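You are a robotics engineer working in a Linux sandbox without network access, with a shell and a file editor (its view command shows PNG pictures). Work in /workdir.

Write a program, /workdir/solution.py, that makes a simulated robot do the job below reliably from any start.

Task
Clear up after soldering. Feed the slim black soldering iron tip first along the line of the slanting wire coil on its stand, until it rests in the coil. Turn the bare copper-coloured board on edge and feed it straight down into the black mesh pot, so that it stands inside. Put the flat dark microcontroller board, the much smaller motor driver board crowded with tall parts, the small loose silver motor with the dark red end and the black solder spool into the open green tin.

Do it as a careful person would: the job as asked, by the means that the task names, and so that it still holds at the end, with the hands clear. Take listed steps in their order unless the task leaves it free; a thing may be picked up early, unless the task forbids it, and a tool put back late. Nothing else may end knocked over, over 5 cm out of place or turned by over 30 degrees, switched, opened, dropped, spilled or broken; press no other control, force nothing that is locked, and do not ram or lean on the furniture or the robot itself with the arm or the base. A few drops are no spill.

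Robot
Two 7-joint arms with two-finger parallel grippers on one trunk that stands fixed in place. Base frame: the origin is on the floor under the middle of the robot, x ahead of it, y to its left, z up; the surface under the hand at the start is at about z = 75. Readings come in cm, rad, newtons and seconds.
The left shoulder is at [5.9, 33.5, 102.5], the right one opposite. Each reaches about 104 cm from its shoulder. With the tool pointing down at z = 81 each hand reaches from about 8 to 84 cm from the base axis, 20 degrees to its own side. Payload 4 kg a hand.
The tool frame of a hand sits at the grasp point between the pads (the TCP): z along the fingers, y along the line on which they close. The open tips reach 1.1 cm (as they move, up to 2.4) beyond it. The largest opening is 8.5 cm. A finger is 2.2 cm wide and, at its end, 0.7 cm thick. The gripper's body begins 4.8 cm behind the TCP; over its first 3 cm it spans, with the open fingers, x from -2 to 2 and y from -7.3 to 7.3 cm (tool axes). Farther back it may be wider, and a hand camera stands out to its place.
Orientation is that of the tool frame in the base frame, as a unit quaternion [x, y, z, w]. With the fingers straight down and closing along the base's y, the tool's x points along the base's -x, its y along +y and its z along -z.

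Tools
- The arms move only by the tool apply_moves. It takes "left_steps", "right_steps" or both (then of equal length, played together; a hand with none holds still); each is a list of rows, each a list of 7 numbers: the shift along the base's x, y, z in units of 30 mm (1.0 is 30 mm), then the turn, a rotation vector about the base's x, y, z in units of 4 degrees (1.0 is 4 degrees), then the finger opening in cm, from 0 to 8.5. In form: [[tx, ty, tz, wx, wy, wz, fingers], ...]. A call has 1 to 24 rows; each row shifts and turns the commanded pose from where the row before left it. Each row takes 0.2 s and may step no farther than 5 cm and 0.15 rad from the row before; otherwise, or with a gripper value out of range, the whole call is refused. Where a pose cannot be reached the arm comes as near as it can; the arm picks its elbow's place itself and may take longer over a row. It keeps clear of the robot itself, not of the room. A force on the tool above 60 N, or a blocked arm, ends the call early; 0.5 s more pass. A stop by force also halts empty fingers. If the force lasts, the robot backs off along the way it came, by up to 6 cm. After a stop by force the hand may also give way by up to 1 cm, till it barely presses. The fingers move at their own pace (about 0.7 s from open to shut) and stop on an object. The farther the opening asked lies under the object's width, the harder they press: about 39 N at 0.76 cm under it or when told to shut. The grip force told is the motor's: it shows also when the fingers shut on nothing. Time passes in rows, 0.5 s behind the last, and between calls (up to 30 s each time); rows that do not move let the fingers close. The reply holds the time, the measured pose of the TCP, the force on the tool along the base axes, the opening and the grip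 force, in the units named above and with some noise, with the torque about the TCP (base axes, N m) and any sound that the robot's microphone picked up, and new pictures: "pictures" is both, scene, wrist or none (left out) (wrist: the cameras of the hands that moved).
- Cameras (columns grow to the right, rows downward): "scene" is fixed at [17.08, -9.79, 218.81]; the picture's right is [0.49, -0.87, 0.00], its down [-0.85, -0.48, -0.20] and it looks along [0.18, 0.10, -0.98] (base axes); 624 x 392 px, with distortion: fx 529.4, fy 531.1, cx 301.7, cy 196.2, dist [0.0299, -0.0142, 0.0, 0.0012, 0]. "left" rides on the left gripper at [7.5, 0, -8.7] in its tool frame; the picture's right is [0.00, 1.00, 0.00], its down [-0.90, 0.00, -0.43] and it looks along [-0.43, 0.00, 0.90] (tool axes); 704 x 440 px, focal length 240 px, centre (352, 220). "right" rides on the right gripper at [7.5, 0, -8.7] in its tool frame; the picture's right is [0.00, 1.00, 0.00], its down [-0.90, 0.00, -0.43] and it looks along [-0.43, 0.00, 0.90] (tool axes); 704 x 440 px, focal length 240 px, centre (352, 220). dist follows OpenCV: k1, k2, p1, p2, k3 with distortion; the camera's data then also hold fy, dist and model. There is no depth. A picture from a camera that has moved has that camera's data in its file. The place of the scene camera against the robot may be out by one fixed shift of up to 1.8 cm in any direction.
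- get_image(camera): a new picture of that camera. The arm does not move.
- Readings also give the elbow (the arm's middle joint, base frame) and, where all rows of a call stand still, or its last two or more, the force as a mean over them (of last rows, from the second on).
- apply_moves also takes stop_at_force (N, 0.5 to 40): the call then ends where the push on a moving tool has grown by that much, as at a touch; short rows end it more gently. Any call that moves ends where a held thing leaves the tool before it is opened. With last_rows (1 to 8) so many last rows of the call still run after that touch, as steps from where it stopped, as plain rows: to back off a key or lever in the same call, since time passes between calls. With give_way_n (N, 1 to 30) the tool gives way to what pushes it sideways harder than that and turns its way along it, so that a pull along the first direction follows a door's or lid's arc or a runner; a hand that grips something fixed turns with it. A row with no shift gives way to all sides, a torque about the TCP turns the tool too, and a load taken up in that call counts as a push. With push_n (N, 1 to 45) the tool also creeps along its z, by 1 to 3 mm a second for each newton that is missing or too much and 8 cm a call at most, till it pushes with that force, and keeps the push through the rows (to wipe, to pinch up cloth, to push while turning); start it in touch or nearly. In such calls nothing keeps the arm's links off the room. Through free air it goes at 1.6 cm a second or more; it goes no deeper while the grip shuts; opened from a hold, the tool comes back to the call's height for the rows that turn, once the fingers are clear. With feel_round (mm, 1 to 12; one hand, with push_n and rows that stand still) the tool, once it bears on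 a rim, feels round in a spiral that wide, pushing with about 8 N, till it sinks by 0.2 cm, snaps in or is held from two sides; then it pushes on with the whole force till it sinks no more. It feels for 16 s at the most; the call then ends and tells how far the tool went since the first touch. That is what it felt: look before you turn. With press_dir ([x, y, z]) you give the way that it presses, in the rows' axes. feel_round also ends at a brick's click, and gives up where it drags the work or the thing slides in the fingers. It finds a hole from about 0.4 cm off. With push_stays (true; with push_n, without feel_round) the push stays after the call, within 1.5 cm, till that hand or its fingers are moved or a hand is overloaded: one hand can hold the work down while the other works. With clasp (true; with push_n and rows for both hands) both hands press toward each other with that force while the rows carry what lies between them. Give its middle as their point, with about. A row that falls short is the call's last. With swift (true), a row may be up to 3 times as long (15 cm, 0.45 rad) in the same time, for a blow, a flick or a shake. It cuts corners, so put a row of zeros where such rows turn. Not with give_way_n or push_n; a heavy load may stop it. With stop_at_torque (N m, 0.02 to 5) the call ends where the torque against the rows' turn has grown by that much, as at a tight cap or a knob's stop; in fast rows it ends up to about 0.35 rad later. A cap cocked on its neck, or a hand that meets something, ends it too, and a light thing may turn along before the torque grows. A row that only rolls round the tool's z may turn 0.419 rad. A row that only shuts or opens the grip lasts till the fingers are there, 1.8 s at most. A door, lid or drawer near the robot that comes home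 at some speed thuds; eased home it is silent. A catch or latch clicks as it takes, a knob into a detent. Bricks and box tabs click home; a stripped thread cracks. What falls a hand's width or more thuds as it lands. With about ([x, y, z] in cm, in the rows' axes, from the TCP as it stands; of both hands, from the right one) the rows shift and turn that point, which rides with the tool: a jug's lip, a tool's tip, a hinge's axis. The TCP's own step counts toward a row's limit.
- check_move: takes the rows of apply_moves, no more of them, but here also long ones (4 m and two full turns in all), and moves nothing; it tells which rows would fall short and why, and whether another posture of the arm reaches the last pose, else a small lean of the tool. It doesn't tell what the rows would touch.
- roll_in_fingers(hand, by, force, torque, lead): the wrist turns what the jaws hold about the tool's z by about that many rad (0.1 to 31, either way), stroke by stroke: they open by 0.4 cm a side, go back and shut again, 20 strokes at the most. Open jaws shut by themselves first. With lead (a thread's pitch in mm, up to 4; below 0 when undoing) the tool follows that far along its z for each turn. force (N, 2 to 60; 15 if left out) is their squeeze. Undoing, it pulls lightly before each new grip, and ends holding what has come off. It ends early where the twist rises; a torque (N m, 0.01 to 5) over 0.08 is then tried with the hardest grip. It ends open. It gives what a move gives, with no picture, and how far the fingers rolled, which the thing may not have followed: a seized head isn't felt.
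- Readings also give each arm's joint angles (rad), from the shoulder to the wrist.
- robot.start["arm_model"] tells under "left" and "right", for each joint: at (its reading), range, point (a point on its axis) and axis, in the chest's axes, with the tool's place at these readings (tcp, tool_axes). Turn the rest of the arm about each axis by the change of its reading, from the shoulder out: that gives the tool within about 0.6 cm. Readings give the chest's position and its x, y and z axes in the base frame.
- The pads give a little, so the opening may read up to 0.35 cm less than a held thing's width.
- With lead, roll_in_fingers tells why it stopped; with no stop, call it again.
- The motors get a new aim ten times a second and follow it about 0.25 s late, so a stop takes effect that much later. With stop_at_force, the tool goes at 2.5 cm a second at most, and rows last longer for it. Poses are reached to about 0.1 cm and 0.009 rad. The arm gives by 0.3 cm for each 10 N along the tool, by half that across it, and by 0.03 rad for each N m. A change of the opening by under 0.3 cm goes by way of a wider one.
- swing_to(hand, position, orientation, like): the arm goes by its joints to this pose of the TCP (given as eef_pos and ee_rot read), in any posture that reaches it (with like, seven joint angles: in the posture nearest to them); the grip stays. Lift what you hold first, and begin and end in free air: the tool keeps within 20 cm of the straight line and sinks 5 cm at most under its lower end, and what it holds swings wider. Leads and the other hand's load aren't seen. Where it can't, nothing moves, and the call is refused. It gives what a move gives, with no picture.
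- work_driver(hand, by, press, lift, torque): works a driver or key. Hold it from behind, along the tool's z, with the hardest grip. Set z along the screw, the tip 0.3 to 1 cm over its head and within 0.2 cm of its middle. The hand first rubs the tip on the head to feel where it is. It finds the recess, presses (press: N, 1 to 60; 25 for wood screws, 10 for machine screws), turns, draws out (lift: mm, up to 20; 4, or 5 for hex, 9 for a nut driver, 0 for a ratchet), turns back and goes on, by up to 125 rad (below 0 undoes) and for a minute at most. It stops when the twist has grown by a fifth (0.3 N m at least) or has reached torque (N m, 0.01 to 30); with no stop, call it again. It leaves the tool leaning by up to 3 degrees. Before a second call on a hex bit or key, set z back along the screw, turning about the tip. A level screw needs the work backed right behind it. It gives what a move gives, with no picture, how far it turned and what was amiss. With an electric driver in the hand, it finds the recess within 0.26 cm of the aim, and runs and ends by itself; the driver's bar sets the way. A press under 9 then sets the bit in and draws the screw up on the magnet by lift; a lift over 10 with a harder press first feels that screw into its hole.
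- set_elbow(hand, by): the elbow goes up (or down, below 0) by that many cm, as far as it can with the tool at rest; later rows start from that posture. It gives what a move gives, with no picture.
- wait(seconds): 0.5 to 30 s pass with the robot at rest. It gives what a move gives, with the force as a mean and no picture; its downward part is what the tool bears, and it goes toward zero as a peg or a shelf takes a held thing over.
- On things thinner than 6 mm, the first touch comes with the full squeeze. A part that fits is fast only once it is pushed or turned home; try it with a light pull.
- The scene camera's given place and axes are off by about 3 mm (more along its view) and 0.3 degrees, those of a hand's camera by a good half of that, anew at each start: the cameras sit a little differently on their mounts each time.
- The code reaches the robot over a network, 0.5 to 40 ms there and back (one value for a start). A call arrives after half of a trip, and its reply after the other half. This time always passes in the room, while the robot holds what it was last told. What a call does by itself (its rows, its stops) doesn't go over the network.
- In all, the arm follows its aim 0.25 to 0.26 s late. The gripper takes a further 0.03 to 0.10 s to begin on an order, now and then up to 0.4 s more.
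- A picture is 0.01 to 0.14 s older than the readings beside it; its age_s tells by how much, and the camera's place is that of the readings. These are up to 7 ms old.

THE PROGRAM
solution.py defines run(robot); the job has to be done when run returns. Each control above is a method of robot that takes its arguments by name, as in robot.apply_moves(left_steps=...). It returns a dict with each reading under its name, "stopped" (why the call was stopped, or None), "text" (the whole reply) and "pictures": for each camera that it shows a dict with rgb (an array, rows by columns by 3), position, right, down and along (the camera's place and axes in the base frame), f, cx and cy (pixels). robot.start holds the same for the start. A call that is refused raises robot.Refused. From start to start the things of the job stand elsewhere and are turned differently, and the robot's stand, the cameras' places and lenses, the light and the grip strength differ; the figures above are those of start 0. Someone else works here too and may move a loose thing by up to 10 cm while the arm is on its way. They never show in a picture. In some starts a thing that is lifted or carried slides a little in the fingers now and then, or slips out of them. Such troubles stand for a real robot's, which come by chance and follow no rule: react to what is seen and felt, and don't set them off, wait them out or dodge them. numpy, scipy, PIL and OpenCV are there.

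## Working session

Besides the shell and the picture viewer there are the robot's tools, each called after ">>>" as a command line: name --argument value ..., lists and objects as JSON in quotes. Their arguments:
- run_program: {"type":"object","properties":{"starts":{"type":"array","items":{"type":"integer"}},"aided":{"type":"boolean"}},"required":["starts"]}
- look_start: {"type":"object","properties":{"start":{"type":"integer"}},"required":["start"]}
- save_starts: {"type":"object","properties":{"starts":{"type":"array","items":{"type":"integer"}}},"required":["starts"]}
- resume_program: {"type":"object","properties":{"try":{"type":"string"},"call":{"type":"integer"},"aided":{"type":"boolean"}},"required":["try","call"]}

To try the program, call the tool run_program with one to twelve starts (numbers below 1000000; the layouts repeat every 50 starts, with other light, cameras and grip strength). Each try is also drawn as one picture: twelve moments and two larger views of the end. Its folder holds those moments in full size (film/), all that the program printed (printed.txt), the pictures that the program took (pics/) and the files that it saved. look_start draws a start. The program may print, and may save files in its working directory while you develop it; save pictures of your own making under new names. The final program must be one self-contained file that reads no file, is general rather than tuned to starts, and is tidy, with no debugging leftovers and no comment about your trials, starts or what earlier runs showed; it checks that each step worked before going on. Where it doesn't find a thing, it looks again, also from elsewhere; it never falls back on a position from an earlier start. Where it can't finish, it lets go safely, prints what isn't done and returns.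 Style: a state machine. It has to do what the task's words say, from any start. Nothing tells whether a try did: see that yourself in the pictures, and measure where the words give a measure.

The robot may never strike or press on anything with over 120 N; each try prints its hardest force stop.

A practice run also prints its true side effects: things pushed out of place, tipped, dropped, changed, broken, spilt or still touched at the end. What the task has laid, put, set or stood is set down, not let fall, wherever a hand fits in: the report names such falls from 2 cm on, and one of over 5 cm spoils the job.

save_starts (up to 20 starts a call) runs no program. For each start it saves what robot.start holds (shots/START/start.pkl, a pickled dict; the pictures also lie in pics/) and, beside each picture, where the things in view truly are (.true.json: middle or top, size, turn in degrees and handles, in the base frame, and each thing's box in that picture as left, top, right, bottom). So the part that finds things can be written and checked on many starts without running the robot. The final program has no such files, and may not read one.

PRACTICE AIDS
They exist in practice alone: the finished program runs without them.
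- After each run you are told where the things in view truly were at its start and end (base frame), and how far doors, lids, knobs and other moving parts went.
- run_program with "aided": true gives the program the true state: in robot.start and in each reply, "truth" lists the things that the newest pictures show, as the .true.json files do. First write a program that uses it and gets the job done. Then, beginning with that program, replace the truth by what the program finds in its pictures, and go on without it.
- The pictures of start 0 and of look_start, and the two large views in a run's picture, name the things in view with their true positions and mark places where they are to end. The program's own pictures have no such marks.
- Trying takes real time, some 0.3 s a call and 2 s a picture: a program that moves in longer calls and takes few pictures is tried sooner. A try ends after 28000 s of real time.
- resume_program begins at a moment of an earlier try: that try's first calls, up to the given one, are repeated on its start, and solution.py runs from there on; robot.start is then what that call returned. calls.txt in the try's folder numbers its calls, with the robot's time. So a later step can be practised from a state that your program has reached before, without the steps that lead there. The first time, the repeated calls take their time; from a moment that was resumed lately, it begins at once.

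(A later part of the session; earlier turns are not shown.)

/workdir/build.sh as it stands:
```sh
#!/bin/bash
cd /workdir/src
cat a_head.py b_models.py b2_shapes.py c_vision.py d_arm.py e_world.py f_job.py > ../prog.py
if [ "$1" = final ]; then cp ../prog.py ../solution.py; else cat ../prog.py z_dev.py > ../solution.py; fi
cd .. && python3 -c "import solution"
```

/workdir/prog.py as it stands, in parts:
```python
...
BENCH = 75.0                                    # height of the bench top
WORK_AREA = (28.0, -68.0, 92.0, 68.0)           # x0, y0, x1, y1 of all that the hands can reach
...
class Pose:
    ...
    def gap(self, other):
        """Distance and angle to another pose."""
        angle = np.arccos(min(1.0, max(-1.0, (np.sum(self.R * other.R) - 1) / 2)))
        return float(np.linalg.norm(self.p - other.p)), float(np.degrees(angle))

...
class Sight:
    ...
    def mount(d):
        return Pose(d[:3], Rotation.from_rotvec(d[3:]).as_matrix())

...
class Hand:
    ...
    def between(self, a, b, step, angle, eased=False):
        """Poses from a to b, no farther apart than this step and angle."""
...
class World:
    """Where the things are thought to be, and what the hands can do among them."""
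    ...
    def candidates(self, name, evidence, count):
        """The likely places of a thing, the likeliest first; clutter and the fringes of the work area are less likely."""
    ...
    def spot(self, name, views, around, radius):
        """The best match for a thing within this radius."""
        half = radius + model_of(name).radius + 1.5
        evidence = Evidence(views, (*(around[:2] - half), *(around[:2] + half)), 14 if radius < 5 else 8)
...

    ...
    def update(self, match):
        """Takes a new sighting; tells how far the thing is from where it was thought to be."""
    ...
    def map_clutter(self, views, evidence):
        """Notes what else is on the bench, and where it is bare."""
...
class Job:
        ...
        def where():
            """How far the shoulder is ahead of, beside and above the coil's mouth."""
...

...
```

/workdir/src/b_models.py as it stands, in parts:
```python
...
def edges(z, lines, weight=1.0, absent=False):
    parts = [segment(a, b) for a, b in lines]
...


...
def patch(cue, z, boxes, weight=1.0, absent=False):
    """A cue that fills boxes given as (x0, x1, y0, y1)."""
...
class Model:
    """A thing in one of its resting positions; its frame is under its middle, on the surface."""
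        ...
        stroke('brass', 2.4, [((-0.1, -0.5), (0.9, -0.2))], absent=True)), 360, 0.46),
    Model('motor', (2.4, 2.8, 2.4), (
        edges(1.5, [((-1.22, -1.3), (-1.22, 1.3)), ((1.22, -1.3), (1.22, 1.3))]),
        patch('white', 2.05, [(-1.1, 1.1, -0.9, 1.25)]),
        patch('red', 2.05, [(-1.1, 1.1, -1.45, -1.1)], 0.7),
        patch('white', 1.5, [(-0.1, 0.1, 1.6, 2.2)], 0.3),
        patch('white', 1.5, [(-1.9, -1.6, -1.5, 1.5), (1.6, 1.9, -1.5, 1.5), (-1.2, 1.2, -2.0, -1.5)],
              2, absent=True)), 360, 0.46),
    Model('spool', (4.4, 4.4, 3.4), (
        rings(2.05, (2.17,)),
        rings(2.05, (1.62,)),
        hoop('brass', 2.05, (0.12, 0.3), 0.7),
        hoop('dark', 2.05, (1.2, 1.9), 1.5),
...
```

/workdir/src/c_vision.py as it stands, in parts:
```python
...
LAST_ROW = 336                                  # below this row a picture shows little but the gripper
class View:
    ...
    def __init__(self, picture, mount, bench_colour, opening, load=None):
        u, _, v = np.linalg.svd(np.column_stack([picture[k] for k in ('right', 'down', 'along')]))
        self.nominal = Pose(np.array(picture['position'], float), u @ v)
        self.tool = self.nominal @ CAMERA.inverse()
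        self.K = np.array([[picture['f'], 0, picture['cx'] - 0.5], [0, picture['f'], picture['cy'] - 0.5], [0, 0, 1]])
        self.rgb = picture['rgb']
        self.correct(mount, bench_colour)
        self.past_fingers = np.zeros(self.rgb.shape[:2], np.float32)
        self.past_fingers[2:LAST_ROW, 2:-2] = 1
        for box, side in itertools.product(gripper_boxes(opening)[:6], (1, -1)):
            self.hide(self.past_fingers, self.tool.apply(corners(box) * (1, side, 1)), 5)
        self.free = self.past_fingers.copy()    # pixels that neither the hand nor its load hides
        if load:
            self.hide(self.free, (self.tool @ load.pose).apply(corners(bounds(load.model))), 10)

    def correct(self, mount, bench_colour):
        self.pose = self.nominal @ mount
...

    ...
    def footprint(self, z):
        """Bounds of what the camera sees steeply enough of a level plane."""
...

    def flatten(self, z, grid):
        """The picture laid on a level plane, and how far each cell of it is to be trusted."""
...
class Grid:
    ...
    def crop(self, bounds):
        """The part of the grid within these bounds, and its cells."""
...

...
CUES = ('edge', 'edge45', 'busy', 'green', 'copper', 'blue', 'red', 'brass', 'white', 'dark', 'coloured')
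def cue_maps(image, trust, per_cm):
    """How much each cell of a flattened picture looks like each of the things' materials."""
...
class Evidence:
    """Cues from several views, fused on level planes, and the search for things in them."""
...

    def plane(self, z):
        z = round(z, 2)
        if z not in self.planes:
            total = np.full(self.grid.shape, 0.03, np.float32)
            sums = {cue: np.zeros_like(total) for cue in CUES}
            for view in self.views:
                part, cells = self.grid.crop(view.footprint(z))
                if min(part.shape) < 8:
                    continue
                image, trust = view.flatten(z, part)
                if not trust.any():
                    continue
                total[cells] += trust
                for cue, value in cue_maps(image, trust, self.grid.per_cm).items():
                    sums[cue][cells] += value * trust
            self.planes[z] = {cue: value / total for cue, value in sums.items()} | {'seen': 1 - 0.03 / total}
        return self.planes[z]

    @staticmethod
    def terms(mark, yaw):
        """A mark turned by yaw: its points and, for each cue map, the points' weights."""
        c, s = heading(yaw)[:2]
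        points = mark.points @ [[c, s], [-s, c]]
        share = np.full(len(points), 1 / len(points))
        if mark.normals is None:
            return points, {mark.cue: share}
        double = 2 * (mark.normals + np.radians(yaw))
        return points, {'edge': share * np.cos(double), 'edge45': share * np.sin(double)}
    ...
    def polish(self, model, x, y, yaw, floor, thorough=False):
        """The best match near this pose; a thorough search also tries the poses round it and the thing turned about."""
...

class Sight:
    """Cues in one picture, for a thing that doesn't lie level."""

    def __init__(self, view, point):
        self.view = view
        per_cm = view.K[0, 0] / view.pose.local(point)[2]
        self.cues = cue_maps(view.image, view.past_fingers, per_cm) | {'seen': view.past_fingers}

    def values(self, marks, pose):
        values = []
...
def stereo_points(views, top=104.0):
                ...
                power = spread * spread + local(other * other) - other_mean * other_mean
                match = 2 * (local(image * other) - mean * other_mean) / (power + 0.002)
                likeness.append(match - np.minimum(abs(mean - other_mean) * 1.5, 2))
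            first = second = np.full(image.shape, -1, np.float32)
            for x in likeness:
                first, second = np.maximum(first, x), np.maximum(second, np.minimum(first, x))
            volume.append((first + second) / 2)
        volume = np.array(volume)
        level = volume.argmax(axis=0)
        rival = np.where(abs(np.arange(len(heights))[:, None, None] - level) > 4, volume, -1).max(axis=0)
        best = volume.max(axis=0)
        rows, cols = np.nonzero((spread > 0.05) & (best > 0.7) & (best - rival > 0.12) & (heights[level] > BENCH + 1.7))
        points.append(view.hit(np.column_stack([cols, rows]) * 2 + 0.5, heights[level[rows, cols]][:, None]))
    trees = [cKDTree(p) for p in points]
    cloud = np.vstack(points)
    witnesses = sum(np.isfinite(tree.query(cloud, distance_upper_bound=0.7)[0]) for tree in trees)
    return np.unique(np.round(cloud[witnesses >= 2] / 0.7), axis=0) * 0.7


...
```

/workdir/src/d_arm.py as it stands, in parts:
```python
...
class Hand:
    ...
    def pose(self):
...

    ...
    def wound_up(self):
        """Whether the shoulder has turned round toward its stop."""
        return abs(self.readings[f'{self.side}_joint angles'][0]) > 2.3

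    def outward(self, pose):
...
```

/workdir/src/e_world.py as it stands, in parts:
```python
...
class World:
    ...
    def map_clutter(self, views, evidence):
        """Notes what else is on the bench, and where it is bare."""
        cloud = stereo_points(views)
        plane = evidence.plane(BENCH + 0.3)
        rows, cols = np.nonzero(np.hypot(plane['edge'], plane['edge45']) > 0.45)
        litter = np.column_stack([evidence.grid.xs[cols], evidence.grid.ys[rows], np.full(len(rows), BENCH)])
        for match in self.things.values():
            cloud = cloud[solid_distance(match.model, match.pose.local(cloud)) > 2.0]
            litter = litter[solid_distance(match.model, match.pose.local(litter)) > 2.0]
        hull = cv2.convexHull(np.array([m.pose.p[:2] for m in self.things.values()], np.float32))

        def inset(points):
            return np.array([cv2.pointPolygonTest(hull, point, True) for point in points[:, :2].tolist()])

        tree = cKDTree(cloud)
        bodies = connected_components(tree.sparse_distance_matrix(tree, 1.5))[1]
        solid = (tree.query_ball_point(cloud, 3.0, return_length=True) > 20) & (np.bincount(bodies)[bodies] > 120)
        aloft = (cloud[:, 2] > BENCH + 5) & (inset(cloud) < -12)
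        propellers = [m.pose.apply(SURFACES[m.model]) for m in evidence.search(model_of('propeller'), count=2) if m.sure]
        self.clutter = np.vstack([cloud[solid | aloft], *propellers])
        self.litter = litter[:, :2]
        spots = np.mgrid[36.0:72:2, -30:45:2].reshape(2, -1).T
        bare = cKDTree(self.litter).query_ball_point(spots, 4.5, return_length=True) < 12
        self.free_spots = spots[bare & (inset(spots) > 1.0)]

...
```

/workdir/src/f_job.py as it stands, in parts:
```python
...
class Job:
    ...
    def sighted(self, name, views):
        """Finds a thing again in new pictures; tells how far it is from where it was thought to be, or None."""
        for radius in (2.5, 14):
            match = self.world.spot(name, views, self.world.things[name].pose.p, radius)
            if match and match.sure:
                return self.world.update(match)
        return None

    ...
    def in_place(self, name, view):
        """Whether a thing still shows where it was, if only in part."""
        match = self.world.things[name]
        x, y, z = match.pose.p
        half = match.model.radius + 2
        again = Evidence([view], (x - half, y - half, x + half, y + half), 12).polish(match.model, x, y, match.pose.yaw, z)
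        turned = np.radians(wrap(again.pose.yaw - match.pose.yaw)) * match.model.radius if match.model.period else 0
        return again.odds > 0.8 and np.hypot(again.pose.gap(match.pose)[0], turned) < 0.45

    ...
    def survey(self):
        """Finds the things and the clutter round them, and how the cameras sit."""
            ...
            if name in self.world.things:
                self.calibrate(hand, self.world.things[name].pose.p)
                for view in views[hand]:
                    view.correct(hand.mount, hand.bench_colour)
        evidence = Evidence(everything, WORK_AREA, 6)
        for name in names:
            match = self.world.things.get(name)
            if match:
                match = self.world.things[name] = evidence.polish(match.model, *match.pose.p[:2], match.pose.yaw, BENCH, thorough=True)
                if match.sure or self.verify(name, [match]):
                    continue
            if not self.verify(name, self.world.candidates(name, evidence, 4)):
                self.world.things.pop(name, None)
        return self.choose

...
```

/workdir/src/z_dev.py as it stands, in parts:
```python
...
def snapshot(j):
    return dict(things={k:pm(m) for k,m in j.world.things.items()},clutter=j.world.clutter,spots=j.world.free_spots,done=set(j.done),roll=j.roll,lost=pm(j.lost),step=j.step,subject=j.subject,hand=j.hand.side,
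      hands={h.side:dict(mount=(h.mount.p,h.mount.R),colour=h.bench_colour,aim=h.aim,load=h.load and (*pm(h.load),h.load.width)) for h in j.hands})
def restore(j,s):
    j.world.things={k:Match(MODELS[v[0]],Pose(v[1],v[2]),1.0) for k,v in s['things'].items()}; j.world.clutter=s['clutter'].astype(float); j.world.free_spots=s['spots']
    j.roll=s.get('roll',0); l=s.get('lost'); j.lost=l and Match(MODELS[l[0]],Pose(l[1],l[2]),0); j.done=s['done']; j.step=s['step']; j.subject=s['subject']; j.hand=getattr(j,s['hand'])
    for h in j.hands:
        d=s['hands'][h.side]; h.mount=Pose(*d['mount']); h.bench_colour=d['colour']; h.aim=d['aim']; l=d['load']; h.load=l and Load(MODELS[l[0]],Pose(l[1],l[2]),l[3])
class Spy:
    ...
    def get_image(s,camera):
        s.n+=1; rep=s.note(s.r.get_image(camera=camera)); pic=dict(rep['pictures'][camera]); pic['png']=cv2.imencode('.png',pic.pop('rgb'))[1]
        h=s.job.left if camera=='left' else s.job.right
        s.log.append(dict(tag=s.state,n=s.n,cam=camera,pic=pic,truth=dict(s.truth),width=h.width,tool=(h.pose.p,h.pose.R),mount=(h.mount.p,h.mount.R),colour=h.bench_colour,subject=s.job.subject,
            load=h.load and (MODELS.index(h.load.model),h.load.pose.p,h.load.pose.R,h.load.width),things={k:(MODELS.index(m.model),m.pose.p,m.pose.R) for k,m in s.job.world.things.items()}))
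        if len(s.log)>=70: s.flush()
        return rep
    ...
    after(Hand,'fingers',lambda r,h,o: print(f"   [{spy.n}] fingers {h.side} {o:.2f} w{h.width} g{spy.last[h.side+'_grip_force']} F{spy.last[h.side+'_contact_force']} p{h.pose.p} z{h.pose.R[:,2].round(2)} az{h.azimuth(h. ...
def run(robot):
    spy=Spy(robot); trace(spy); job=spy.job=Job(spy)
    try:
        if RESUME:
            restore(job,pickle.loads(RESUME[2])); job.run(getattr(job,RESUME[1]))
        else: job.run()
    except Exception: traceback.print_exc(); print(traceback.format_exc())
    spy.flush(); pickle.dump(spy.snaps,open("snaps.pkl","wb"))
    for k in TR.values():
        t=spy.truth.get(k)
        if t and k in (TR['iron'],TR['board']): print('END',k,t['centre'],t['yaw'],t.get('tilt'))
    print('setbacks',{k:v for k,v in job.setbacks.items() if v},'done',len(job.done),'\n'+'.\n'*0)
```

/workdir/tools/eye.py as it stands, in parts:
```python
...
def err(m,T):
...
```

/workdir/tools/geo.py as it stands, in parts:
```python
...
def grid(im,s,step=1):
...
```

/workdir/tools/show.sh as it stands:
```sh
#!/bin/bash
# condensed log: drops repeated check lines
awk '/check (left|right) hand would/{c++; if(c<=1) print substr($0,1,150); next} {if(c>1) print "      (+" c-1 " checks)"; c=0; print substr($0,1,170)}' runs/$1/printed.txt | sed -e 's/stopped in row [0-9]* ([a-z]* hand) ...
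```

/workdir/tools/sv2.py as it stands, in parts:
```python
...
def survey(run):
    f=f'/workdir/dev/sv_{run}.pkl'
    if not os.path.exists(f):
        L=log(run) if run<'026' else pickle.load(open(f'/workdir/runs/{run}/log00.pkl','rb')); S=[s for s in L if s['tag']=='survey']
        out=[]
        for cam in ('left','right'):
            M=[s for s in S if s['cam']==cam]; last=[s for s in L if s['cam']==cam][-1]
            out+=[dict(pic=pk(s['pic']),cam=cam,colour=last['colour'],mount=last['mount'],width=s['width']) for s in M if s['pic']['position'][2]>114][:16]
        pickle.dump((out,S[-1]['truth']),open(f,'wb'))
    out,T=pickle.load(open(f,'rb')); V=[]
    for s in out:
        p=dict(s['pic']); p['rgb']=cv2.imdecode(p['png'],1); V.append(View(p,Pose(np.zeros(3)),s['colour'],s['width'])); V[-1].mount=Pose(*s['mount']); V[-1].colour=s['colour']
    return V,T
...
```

```bash
cd /workdir; python3 - <<'E'
from tools.ed import *
between('b_models.py',"    Model('motor', (2.4, 2.8, 2.4)","    Model('spool', (4.4, 4.4, 3.4), (\n","""    Model('motor', (2.4, 2.8, 2.4), (
        edges(1.5, [((x, -1.3), (x, 1.3)) for x in (-1.22, 1.22)]),
        edges(1.5, [((x, 1.7), (x, 2.2)) for x in (-0.13, 0.13)], 0.12),
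        patch('white', 2.05, [(-0.6, 0.6, -0.9, 1.25)], 0.8),
        patch('red', 2.05, [(-1.1, 1.1, -1.45, -1.1)]),
        edges(2.05, [((-0.9, y), (0.9, y)) for y in (-0.3, 0.2, 0.7)], absent=True),
        patch('coloured', 2.05, [(-0.8, 0.8, -0.6, 1.1)], 1.5, absent=True),
        patch('white', 1.5, [(-1.9, -1.6, -1.5, 1.5), (1.6, 1.9, -1.5, 1.5), (-1.2, 1.2, -2.0, -1.5)], 2, absent=True),
        patch('red', 2.05, [(-2.4, -1.7, -1.6, -0.9), (1.7, 2.4, -1.6, -0.9), (-1.0, 1.0, -2.8, -2.1), (-0.8, 0.8, -0.5, 1.1)],
              3, absent=True)), 360, 0.41),
""")
E
./build.sh; grep -h " Q \|SWING" runs/02[78]*/printed.txt runs/032*/printed.txt | cut -c1-150 | head -40; grep -c . runs/027_start58/calls.txt; sed -n 1,12p runs/027_start58/calls.txt | cut -c1-200; grep -n "short" -B6 -A12 runs/027_start58/printed.txt | cut -c1-200 | head -60
```

```text
   [246] Q right [-1.8 -0.8 -1.7  1.2 -0.7  1.5 -0.1] [50.86, -0.49, 105.79]
   [252] Q right [-2.2 -0.5 -1.7  1.6 -0.6  1.3  0.6] [50.85, -32.45, 105.71]
   [254] Q right [-2.6 -0.5 -1.8  1.6 -0.6  1.3  0.9] [50.84, -43.42, 105.78]
   [256] Q right [-2.9 -0.5 -1.9  1.5 -0.7  1.4  1.1] [50.88, -53.15, 105.69]
   [260] Q right [-2.5 -0.5 -1.8  1.4 -0.8  1.2  0.7] [60.41, -37.92, 108.24]
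   [264] Q right [-2.1 -0.7 -1.8  1.3 -0.7  1.3  0.2] [60.31, -15.88, 108.02]
   [313] Q right [-2.5 -0.5 -1.8  1.2 -0.5  1.8  0.6] [46.02, -36.05, 116.02]
   [314] SWING clock: 369.5
   [0] Q left [ 2.4 -0.7  1.5  1.6  0.7  1.6  2.3] [46.69, 27.83, 104.7]
   [1] Q left [ 2.  -0.2  2.   1.7  0.2  1.4  0.7] [41.67, 38.57, 106.05]
337
1 6.0 s apply_moves
2 8.7 s apply_moves
3 14.1 s apply_moves
4 16.8 s apply_moves
5 16.9 s check_move
6 18.8 s apply_moves
7 18.8 s get_image
8 21.0 s apply_moves
9 21.0 s get_image
10 22.6 s apply_moves
11 22.6 s get_image
12 24.1 s apply_moves
31-   [136] spot r2.5 v1 board#1 0.98 seen 0.97 [ 44.68 -33.36  75.  ] 12 err [-0.02  0.04] 0.5
32-   [139] spot r2.5 v1 board#1 0.99 seen 0.97 [ 44.66 -33.38  75.  ] 12 err [-0.04  0.02] 0.5
33-   [147] 232.8 left stopped in row 11 (left hand): the force on the tool changed p[44.74, -33.73, 77.22] F[-0.1, -0.2, 0.3] w5.74
34-   [148] fingers left 3.70 w4.98 g25.8 F[-0.5, 0.7, 2.3] p[ 44.73 -33.75  77.37] z[ 0.07 -0.34 -0.94] az-79
35-   [149] HELD board off [0.08 0.03 0.01] -0.1 w 4.98 z 77.8
36-[149] hand_over board/board t=235.6 cpu=84
37:board: the left arm fell short
38-[153] recover board/board t=242.6 cpu=86
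39-   [160] 255.1 left stopped in row 9 (left hand): the force on the tool changed  p[45.96, -22.42, 77.4] F[-0.5, 0.7, 0.3] w4.98
40-   [161] fingers left 5.58 w5.59 g0.0 F[0.8, 0.4, -0.4] p[ 45.96 -22.41  77.39] z[-0.   -0.35 -0.94] az-90
41-[162] take_board board/board t=258.9 cpu=86
42-   [165] spot r2.5 v1 board#1 0.99 seen 0.97 [ 45.94 -22.03  75.  ] 0 err [-0.06  0.07] 0.0
43-   [168] spot r2.5 v1 board#1 0.99 seen 0.97 [ 45.95 -21.99  75.  ] -0 err [-0.05  0.11] -0.1
44-   [172] 268.4 left stopped in row 10 (left hand): the force on the tool changed p[45.96, -22.3, 77.21] F[-0.7, 0.3, -0.2] w5.73
45-   [173] fingers left 3.70 w4.95 g26.0 F[-0.2, 1.4, 2.8] p[ 45.93 -22.38  77.36] z[-0.   -0.35 -0.94] az-90
46-   [174] HELD board off [0.14 0.05 0.1 ] -0.0 w 4.95 z 77.9
47-[174] hand_over board/board t=271.2 cpu=86
48-   [184] fingers right 0.00 w0.14 g19.0 F[0.5, 0.5, 0.4] p[ 46.06 -25.52  84.56] z[-0.    0.77 -0.64] az0
49-   [185] HELD board off [-0.01  0.   -0.1 ] 0.1 w 0.14 z 81.6
```

```bash
cd /workdir; python3 - <<'E'
from tools.ed import *
sub('d_arm.py',"""[0]) > 2.3
""","""[0]) > (2.6 if self.load else 1.9)
""")
sub('c_vision.py',"""        self.rgb = picture['rgb']
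""","""        self.rgb = picture['rgb'][:LAST_ROW + 2].copy()
""")
sub('c_vision.py',"""self.past_fingers = np.zeros(self.rgb.shape[:2], np.float32)""","""self.past_fingers = np.zeros(self.rgb.shape[:2], np.uint8)""")
sub('c_vision.py',"""| {'seen': view.past_fingers}""","""| {'seen': np.float32(view.past_fingers)}""")
between('c_vision.py','''    def plane(self, z):''','''    @staticmethod
    def terms''','''    def plane(self, z):
        """The cue maps at one height; the last few are kept."""
        z = round(z, 2)
        self.planes[z] = self.planes.pop(z, None) or self.fuse(z)
        if len(self.planes) > 6:
            del self.planes[next(iter(self.planes))]
        return self.planes[z]

    def fuse(self, z):
        total = np.full(self.grid.shape, 0.03, np.float32)
        sums = {cue: np.zeros_like(total) for cue in CUES}
        for view in self.views:
            part, cells = self.grid.crop(view.footprint(z))
            if min(part.shape) < 8:
                continue
            image, trust = view.flatten(z, part)
            if not trust.any():
                continue
            total[cells] += trust
            for cue, value in cue_maps(image, trust, self.grid.per_cm).items():
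                sums[cue][cells] += value * trust
        return {cue: value / total for cue, value in sums.items()} | {'seen': 1 - 0.03 / total}

''')
sub('c_vision.py','''class Sight:
''','''def refined(match, views, per_cm, thorough=False):
    """A match fitted anew to these views."""
    (x, y, z), half = match.pose.p, match.model.radius + 3
    evidence = Evidence(views, (x - half, y - half, x + half, y + half), per_cm)
    return evidence.polish(match.model, x, y, match.pose.yaw, z, thorough)


class Sight:
''')
sub('f_job.py','''        x, y, z = match.pose.p
        half = match.model.radius + 2
        again = Evidence([view], (x - half, y - half, x + half, y + half), 12).polish(match.model, x, y, match.pose.yaw, z)
''','''        again = refined(match, [view], 12)
''')
sub('f_job.py',"evidence.polish(match.model, *match.pose.p[:2], match.pose.yaw, BENCH, thorough=True)","refined(match, everything, 6, thorough=True)")
sub('f_job.py','''            match = self.world.spot(name, views, self.world.things[name].pose.p, radius)
            if match and match.sure:
                return self.world.update(match)
''','''            match = self.world.spot(name, views, known.pose.p, radius)
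            if match and match.odds >= (0.85 if match.model is known.model and match.pose.gap(known.pose)[0] < 0.5 else 1):
                return self.world.update(match)
''')
sub('f_job.py','''        for radius in (2.5, 14):
''','''        known = self.world.things[name]
        for radius in (2.5, 14):
''')
E
./build.sh; cat > tools/mem.py <<'E'
from tools.sv2 import *
import resource
def rss(t): print(t,resource.getrusage(0).ru_maxrss//1024,'MB',round(time.process_time()))
rss('import'); V,T=survey(sys.argv[1]); rss('views'); E=Evidence(V,WORK_AREA,6); W=World()
for name in ('tin', 'pot', 'stand', 'board', 'iron', 'motor', 'spool', 'controller', 'driver'):
    W.things|={name:m for m in W.candidates(name,E,3)[:1]}
rss('search'); W.map_clutter(V,E); rss('clutter')
for v in V: v.correct(v.mount,v.colour)
for n,m in W.things.items(): r=refined(m,V,6,True); print(n,round(m.score,2),round(r.score,2),np.round(err(r,T),2))
rss('end')
E
python3 -m tools.mem 027_start72 > /tmp/a & python3 -m tools.mem 027_start57; wait; cat /tmp/a
```

```text
import 94 MB 1
views 240 MB 2
search 360 MB 24
clutter 454 MB 93
tin 0.83 0.78 [0.05 1.19]
pot 0.64 0.57 [0.03 0.  ]
stand 0.63 0.6 [0.07 0.  ]
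board 0.77 0.8 [ 0.15 -0.35]
iron 0.34 0.37 [0.21 1.23]
motor 0.69 0.5 [0.06 0.66]
spool 0.82 0.64 [0.11 0.  ]
controller 0.31 0.27 [0.15 1.24]
driver 0.38 0.4 [ 0.1  -1.16]
end 454 MB 100
import 94 MB 1
views 240 MB 2
search 362 MB 25
clutter 455 MB 95
tin 0.87 0.73 [0.25 1.39]
pot 0.58 0.39 [0.2 0. ]
stand 0.63 0.37 [ 0.37 -2.28]
board 0.93 0.62 [0.49 0.5 ]
iron 0.34 0.25 [0.6 0.1]
motor 0.65 0.45 [0.53 1.51]
spool 0.81 0.68 [0.64 0.  ]
controller 0.46 0.29 [0.72 0.91]
driver 0.57 0.35 [ 0.26 -4.52]
end 455 MB 102
```

```bash
cd /workdir; python3 - <<'E'
from tools.ed import *
sub('e_world.py',"tree.sparse_distance_matrix(tree, 1.5))","tree.sparse_distance_matrix(tree, 1.5, output_type='coo_matrix'))")
E
./build.sh; cat > tools/mem.py <<'E'
from tools.sv2 import *
import resource,cProfile,pstats
def rss(t): print(t,resource.getrusage(0).ru_maxrss//1024,'MB',round(time.process_time()))
rss('import'); V,T=survey(sys.argv[1]); rss('views'); E=Evidence(V,WORK_AREA,6); W=World()
for name in ('tin', 'pot', 'stand', 'board', 'iron', 'motor', 'spool', 'controller', 'driver'):
    W.things|={name:m for m in W.candidates(name,E,3)[:1]}
rss('search')
if len(sys.argv)>2:
    p=cProfile.Profile(); p.runcall(W.map_clutter,V,E); pstats.Stats(p).sort_stats('tottime').print_stats(7); rss('clutter')
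A={n:refined(m,V,6,True) for n,m in W.things.items()}
for v in V: v.correct(v.mount,v.colour)
for v in (V[0],V[-1]): print(v.mount.p,np.degrees(Rotation.from_matrix(v.mount.R).as_rotvec()))
for n,m in W.things.items(): r=refined(m,V,6,True); print(n,round(m.score,2),round(A[n].score,2),round(r.score,2),np.round(err(A[n],T),2),np.round(err(r,T),2))
rss('end')
E
python3 -m tools.mem 032_start82 p > /tmp/a & python3 -m tools.mem 032_start132;  python3 -m tools.mem 032_start182; wait; cat /tmp/a
```

```text
import 94 MB 1
views 241 MB 2
search 361 MB 25
[-0.11  0.02 -0.06] [0.15 0.16 0.09]
[0. 0. 0.] [0. 0. 0.]
tin 0.84 0.84 0.83 [ 0.2  -0.33] [ 0.21 -0.63]
pot 0.59 0.55 0.55 [0.13 0.  ] [0.13 0.  ]
stand 0.68 0.68 0.69 [0.12 1.05] [0.17 0.03]
board 0.9 0.9 0.9 [0.19 0.53] [0.18 0.45]
iron 0.41 0.45 0.51 [0.17 0.03] [ 0.18 -0.19]
motor 0.57 0.57 0.58 [0.15 0.91] [0.13 0.91]
spool 0.74 0.71 0.71 [0.03 0.  ] [0.08 0.  ]
controller 0.48 0.48 0.48 [0.15 0.62] [0.12 0.03]
driver 0.54 0.54 0.54 [ 0.04 -0.8 ] [ 0.04 -0.01]
end 361 MB 37
import 94 MB 1
views 242 MB 2
search 362 MB 25
[-0.02  0.04  0.19] [0.26 0.11 0.  ]
[0. 0. 0.] [0. 0. 0.]
tin 0.85 0.84 0.85 [0.28 0.01] [0.06 0.  ]
pot 0.61 0.56 0.56 [0.18 0.  ] [0.19 0.  ]
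stand 0.68 0.68 0.7 [0.07 0.03] [0.13 0.08]
board 0.95 0.95 0.96 [0.21 0.47] [0.21 0.5 ]
iron 0.44 0.44 0.57 [ 0.18 -1.22] [0.05 0.  ]
motor 0.63 0.63 0.65 [ 0.14 -0.09] [0.06 0.45]
spool 0.78 0.76 0.76 [0.12 0.  ] [0.06 0.  ]
controller 0.48 0.47 0.5 [0.1  0.69] [0.15 0.33]
driver 0.56 0.56 0.59 [0.14 1.15] [0.12 0.01]
end 363 MB 37
import 94 MB 1
views 241 MB 2
search 360 MB 26
         1659389 function calls (1658346 primitive calls) in 62.743 seconds

   Ordered by: internal time
   List reduced from 346 to 7 due to restriction <7>

   ncalls  tottime  percall  cumtime  percall filename:lineno(function)
        1   21.138   21.138   60.227   60.227 /workdir/prog.py:823(stereo_points)
    24192   16.487    0.001   16.487    0.001 {warpPerspective}
    72064   10.930    0.000   10.930    0.000 {blur}
       35    3.213    0.092    3.213    0.092 {method 'argmax' of 'numpy.ndarray' objects}
   146435    2.037    0.000    2.037    0.000 {built-in method numpy.array}
    48096    1.451    0.000    2.843    0.000 /workdir/prog.py:551(homography)


clutter 453 MB 88
[-0.05 -0.14  0.03] [0.08 0.15 0.04]
[0. 0. 0.] [0. 0. 0.]
tin 0.85 0.85 0.84 [0.27 0.01] [ 0.2  -0.07]
pot 0.61 0.56 0.56 [0.13 0.  ] [0.12 0.  ]
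stand 0.71 0.71 0.72 [0.07 0.02] [ 0.08 -0.02]
board 0.96 0.96 0.97 [0.08 0.33] [0.09 0.26]
iron 0.56 0.57 0.57 [ 0.19 -0.12] [0.19 0.1 ]
motor 0.63 0.63 0.63 [ 0.18 -0.06] [0.03 0.67]
spool 0.79 0.76 0.76 [0.11 0.  ] [0.12 0.  ]
controller 0.51 0.5 0.52 [0.06 0.7 ] [0.04 0.11]
driver 0.57 0.57 0.58 [0.13 1.04] [0.14 1.22]
end 453 MB 98
```

```bash
cd /workdir; python3 - <<'E'
from tools.ed import *
sub('c_vision.py',"""        level = volume.argmax(axis=0)
        rival = np.where(abs(np.arange(len(heights))[:, None, None] - level) > 4, volume, -1).max(axis=0)
        best = volume.max(axis=0)
""","""        level, best = volume.argmax(axis=0), volume.max(axis=0)
        rival = functools.reduce(np.maximum, (np.where(abs(k - level) > 4, layer, -1) for k, layer in enumerate(volume)))
""")
sub('z_dev.py',"""def run(robot):
    spy=Spy(robot);""","""import builtins
def run(robot):
    global print
    print=functools.partial(builtins.print,file=open('log.txt','w'),flush=True)
    spy=Spy(robot);""")
sub('z_dev.py',"""    except Exception: traceback.print_exc(); print(traceback.format_exc())
""","""    except Exception: builtins.print(traceback.format_exc()[-600:]); print(traceback.format_exc())
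""")
sub('z_dev.py',"""    print('setbacks',{k:v for k,v in job.setbacks.items() if v},'done',len(job.done),'\\n'+'.\\n'*0)""","""    builtins.print('setbacks',{k:v for k,v in job.setbacks.items() if v},'done',len(job.done),'cpu',round(time.process_time()))""")
sub('z_dev.py',"done=set(j.done),","done=set(j.done),litter=j.world.litter,fallen=set(j.world.fallen),")
sub('z_dev.py',"    j.roll=s.get('roll',0);","    j.world.litter=s.get('litter',j.world.litter); j.world.fallen=s.get('fallen',set()); j.roll=s.get('roll',0);")
sub('z_dev.py',"if len(s.log)>=70","if len(s.log)>=25")
E
sed -i 's#runs/$1/printed.txt#$(ls runs/$1/log.txt 2>/dev/null || echo runs/$1/printed.txt)#' tools/show.sh; sed -i "s#L=log(run) if run<'026' else pickle.load(open(f'/workdir/runs/{run}/log00.pkl','rb'))#L=log(run)#" tools/sv2.py; ./build.sh; time python3 -m tools.plan 2 7 11 12 20 2>&1 | cut -c1-200 | tail -50
```

```text
2: i; b; c; spo 2.7 l-77 p-34 r0 w4.4; dri 2.6 l-102 p-12 r0 @-2.6,4.4,0.4 c4.1; m;  8s
7: i; b; con 3.4 l-13 p12 r0 w6.9; s; dri 4.9 l-87 p12 r0 @1.6,-4.4,0.4 c6.2; mot 5.3 l-22 p0 r-10 @3.0,3.8,0.4 c6.6;  11s
11: i; ASIDE board r27 p20 r0 25cm; b; c; s; dri 5.5 l29 p34 r0 @1.0,-0.0,0.4 c4.2; m;  7s
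12: i; b; c; s; d; mot 2.6 l68 p24 r18 w2.4;  3s
20: iro 1.6 l0 p0 r0; ASIDE board r-55 p20 r0 w6.6 15cm; b; c; s; d; m;  3s
real	0m34.007s
user	0m31.901s
sys	0m2.301s
```

```bash
cd /workdir; (python3 -m tools.plan $(seq 0 19) > /tmp/a 2>&1 & python3 -m tools.plan $(seq 20 39) > /tmp/b 2>&1; wait); cat /tmp/a /tmp/b | grep -v ": i; b; c; s; d; m;" | cut -c1-220
```

```text
0: i; b; c; s; d; mot 1.5 l-69 p0 r-20;  2s
1: i; boa 1.5 l-121 p20 r0; c; s; d; m;  2s
2: i; b; c; spo 2.7 l-77 p-34 r0 w4.4; dri 2.6 l-102 p-12 r0 @-2.6,4.4,0.4 c4.1; m;  6s
3: i; ASIDE board r61 p20 r0 3cm; b; c; s; d; m;  1s
5: iro 3.4 l0 p10 r0; boa 2.2 l-88 p20 r0; c; s; d; m;  2s
7: i; b; con 3.4 l-13 p12 r0 w6.9; s; dri 4.9 l-87 p12 r0 @1.6,-4.4,0.4 c6.2; mot 5.3 l-22 p0 r-10 @3.0,3.8,0.4 c6.6;  9s
8: i; b; c; s; d; mot 3.8 l-70 p0 r-20 w2.4;  3s
9: i; ASIDE board r-60 p-20 r0 8cm; b; c; s; d; m;  2s
10: ASIDE controller l-96 p0 r0 w6.9 11cm; i; b; c; s; d; m;  3s
11: i; ASIDE board r27 p20 r0 25cm; b; c; s; dri 5.5 l29 p34 r0 @1.0,-0.0,0.4 c4.2; m;  6s
12: i; b; c; s; d; mot 2.6 l68 p24 r18 w2.4;  3s
14: i; ASIDE board r58 p20 r0 5cm; b; c; s; d; mot 1.3 l-17 p0 r-20;  2s
15: iro 2.5 l0 p10 r0; b; c; s; d; m;  1s
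17: i; ASIDE board r45 p20 r0 11cm; b; c; s; d; m;  2s
18: i; ASIDE board r38 p20 r0 5cm; b; c; s; d; m;  1s
19: iro 1.7 l0 p0 r0; ASIDE board r63 p20 r0 26cm; b; c; s; d; m;  2s
20: iro 1.6 l0 p0 r0; ASIDE board r-55 p20 r0 w6.6 15cm; b; c; s; d; m;  3s
21: iro 2.9 l0 p0 r0; b; c; s; d; mot 1.4 l83 p34 r0;  2s
22: i; b; con 3.0 l-117 p-24 r0; spo 1.4 l81 p34 r0; d; m;  4s
23: i; b; c; s; d; mot 1.2 l-15 p0 r20;  2s
24: i; ASIDE board r-42 p-20 r0 12cm; b; c; s; dri 1.8 l-62 p0 r-10; m;  3s
25: i; ASIDE board r35 p-20 r0 4cm; b; c; s; d; m;  2s
27: i; b; c; s; dri 1.6 l-83 p0 r-10; m;  2s
28: i; b; con 2.5 l8 p0 r0; s; d; m;  2s
29: i; ASIDE board r37 p20 r0 1cm; b; c; s; d; m;  2s
30: i; b; con 3.4 l-90 p-12 r0 w6.9; spo 1.4 l-27 p34 r0; dri 1.5 l-89 p12 r0; m;  5s
31 incomplete
32: i; ASIDE board r-93 p-20 r0 w6.6 6cm; b; c; s; d; m;  2s
33: i; ASIDE board r-103 p-20 r0 8cm; b; c; s; d; m;  2s
34: i; ASIDE board r41 p-20 r0 12cm; b; c; spo 1.4 l-82 p-24 r0; dri 2.3 r-93 p-12 r0; m;  3s
36: i; ASIDE board r83 p-20 r0 9cm; b; c; s; d; m;  2s
37: iro 2.9 l0 p10 r0; ASIDE board r66 p-20 r0 4cm; b; c; s; d; mot 2.6 l1 p34 r16 w2.4;  2s
```

```bash
cd /workdir; ./build.sh
```

```text
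(no output)
```

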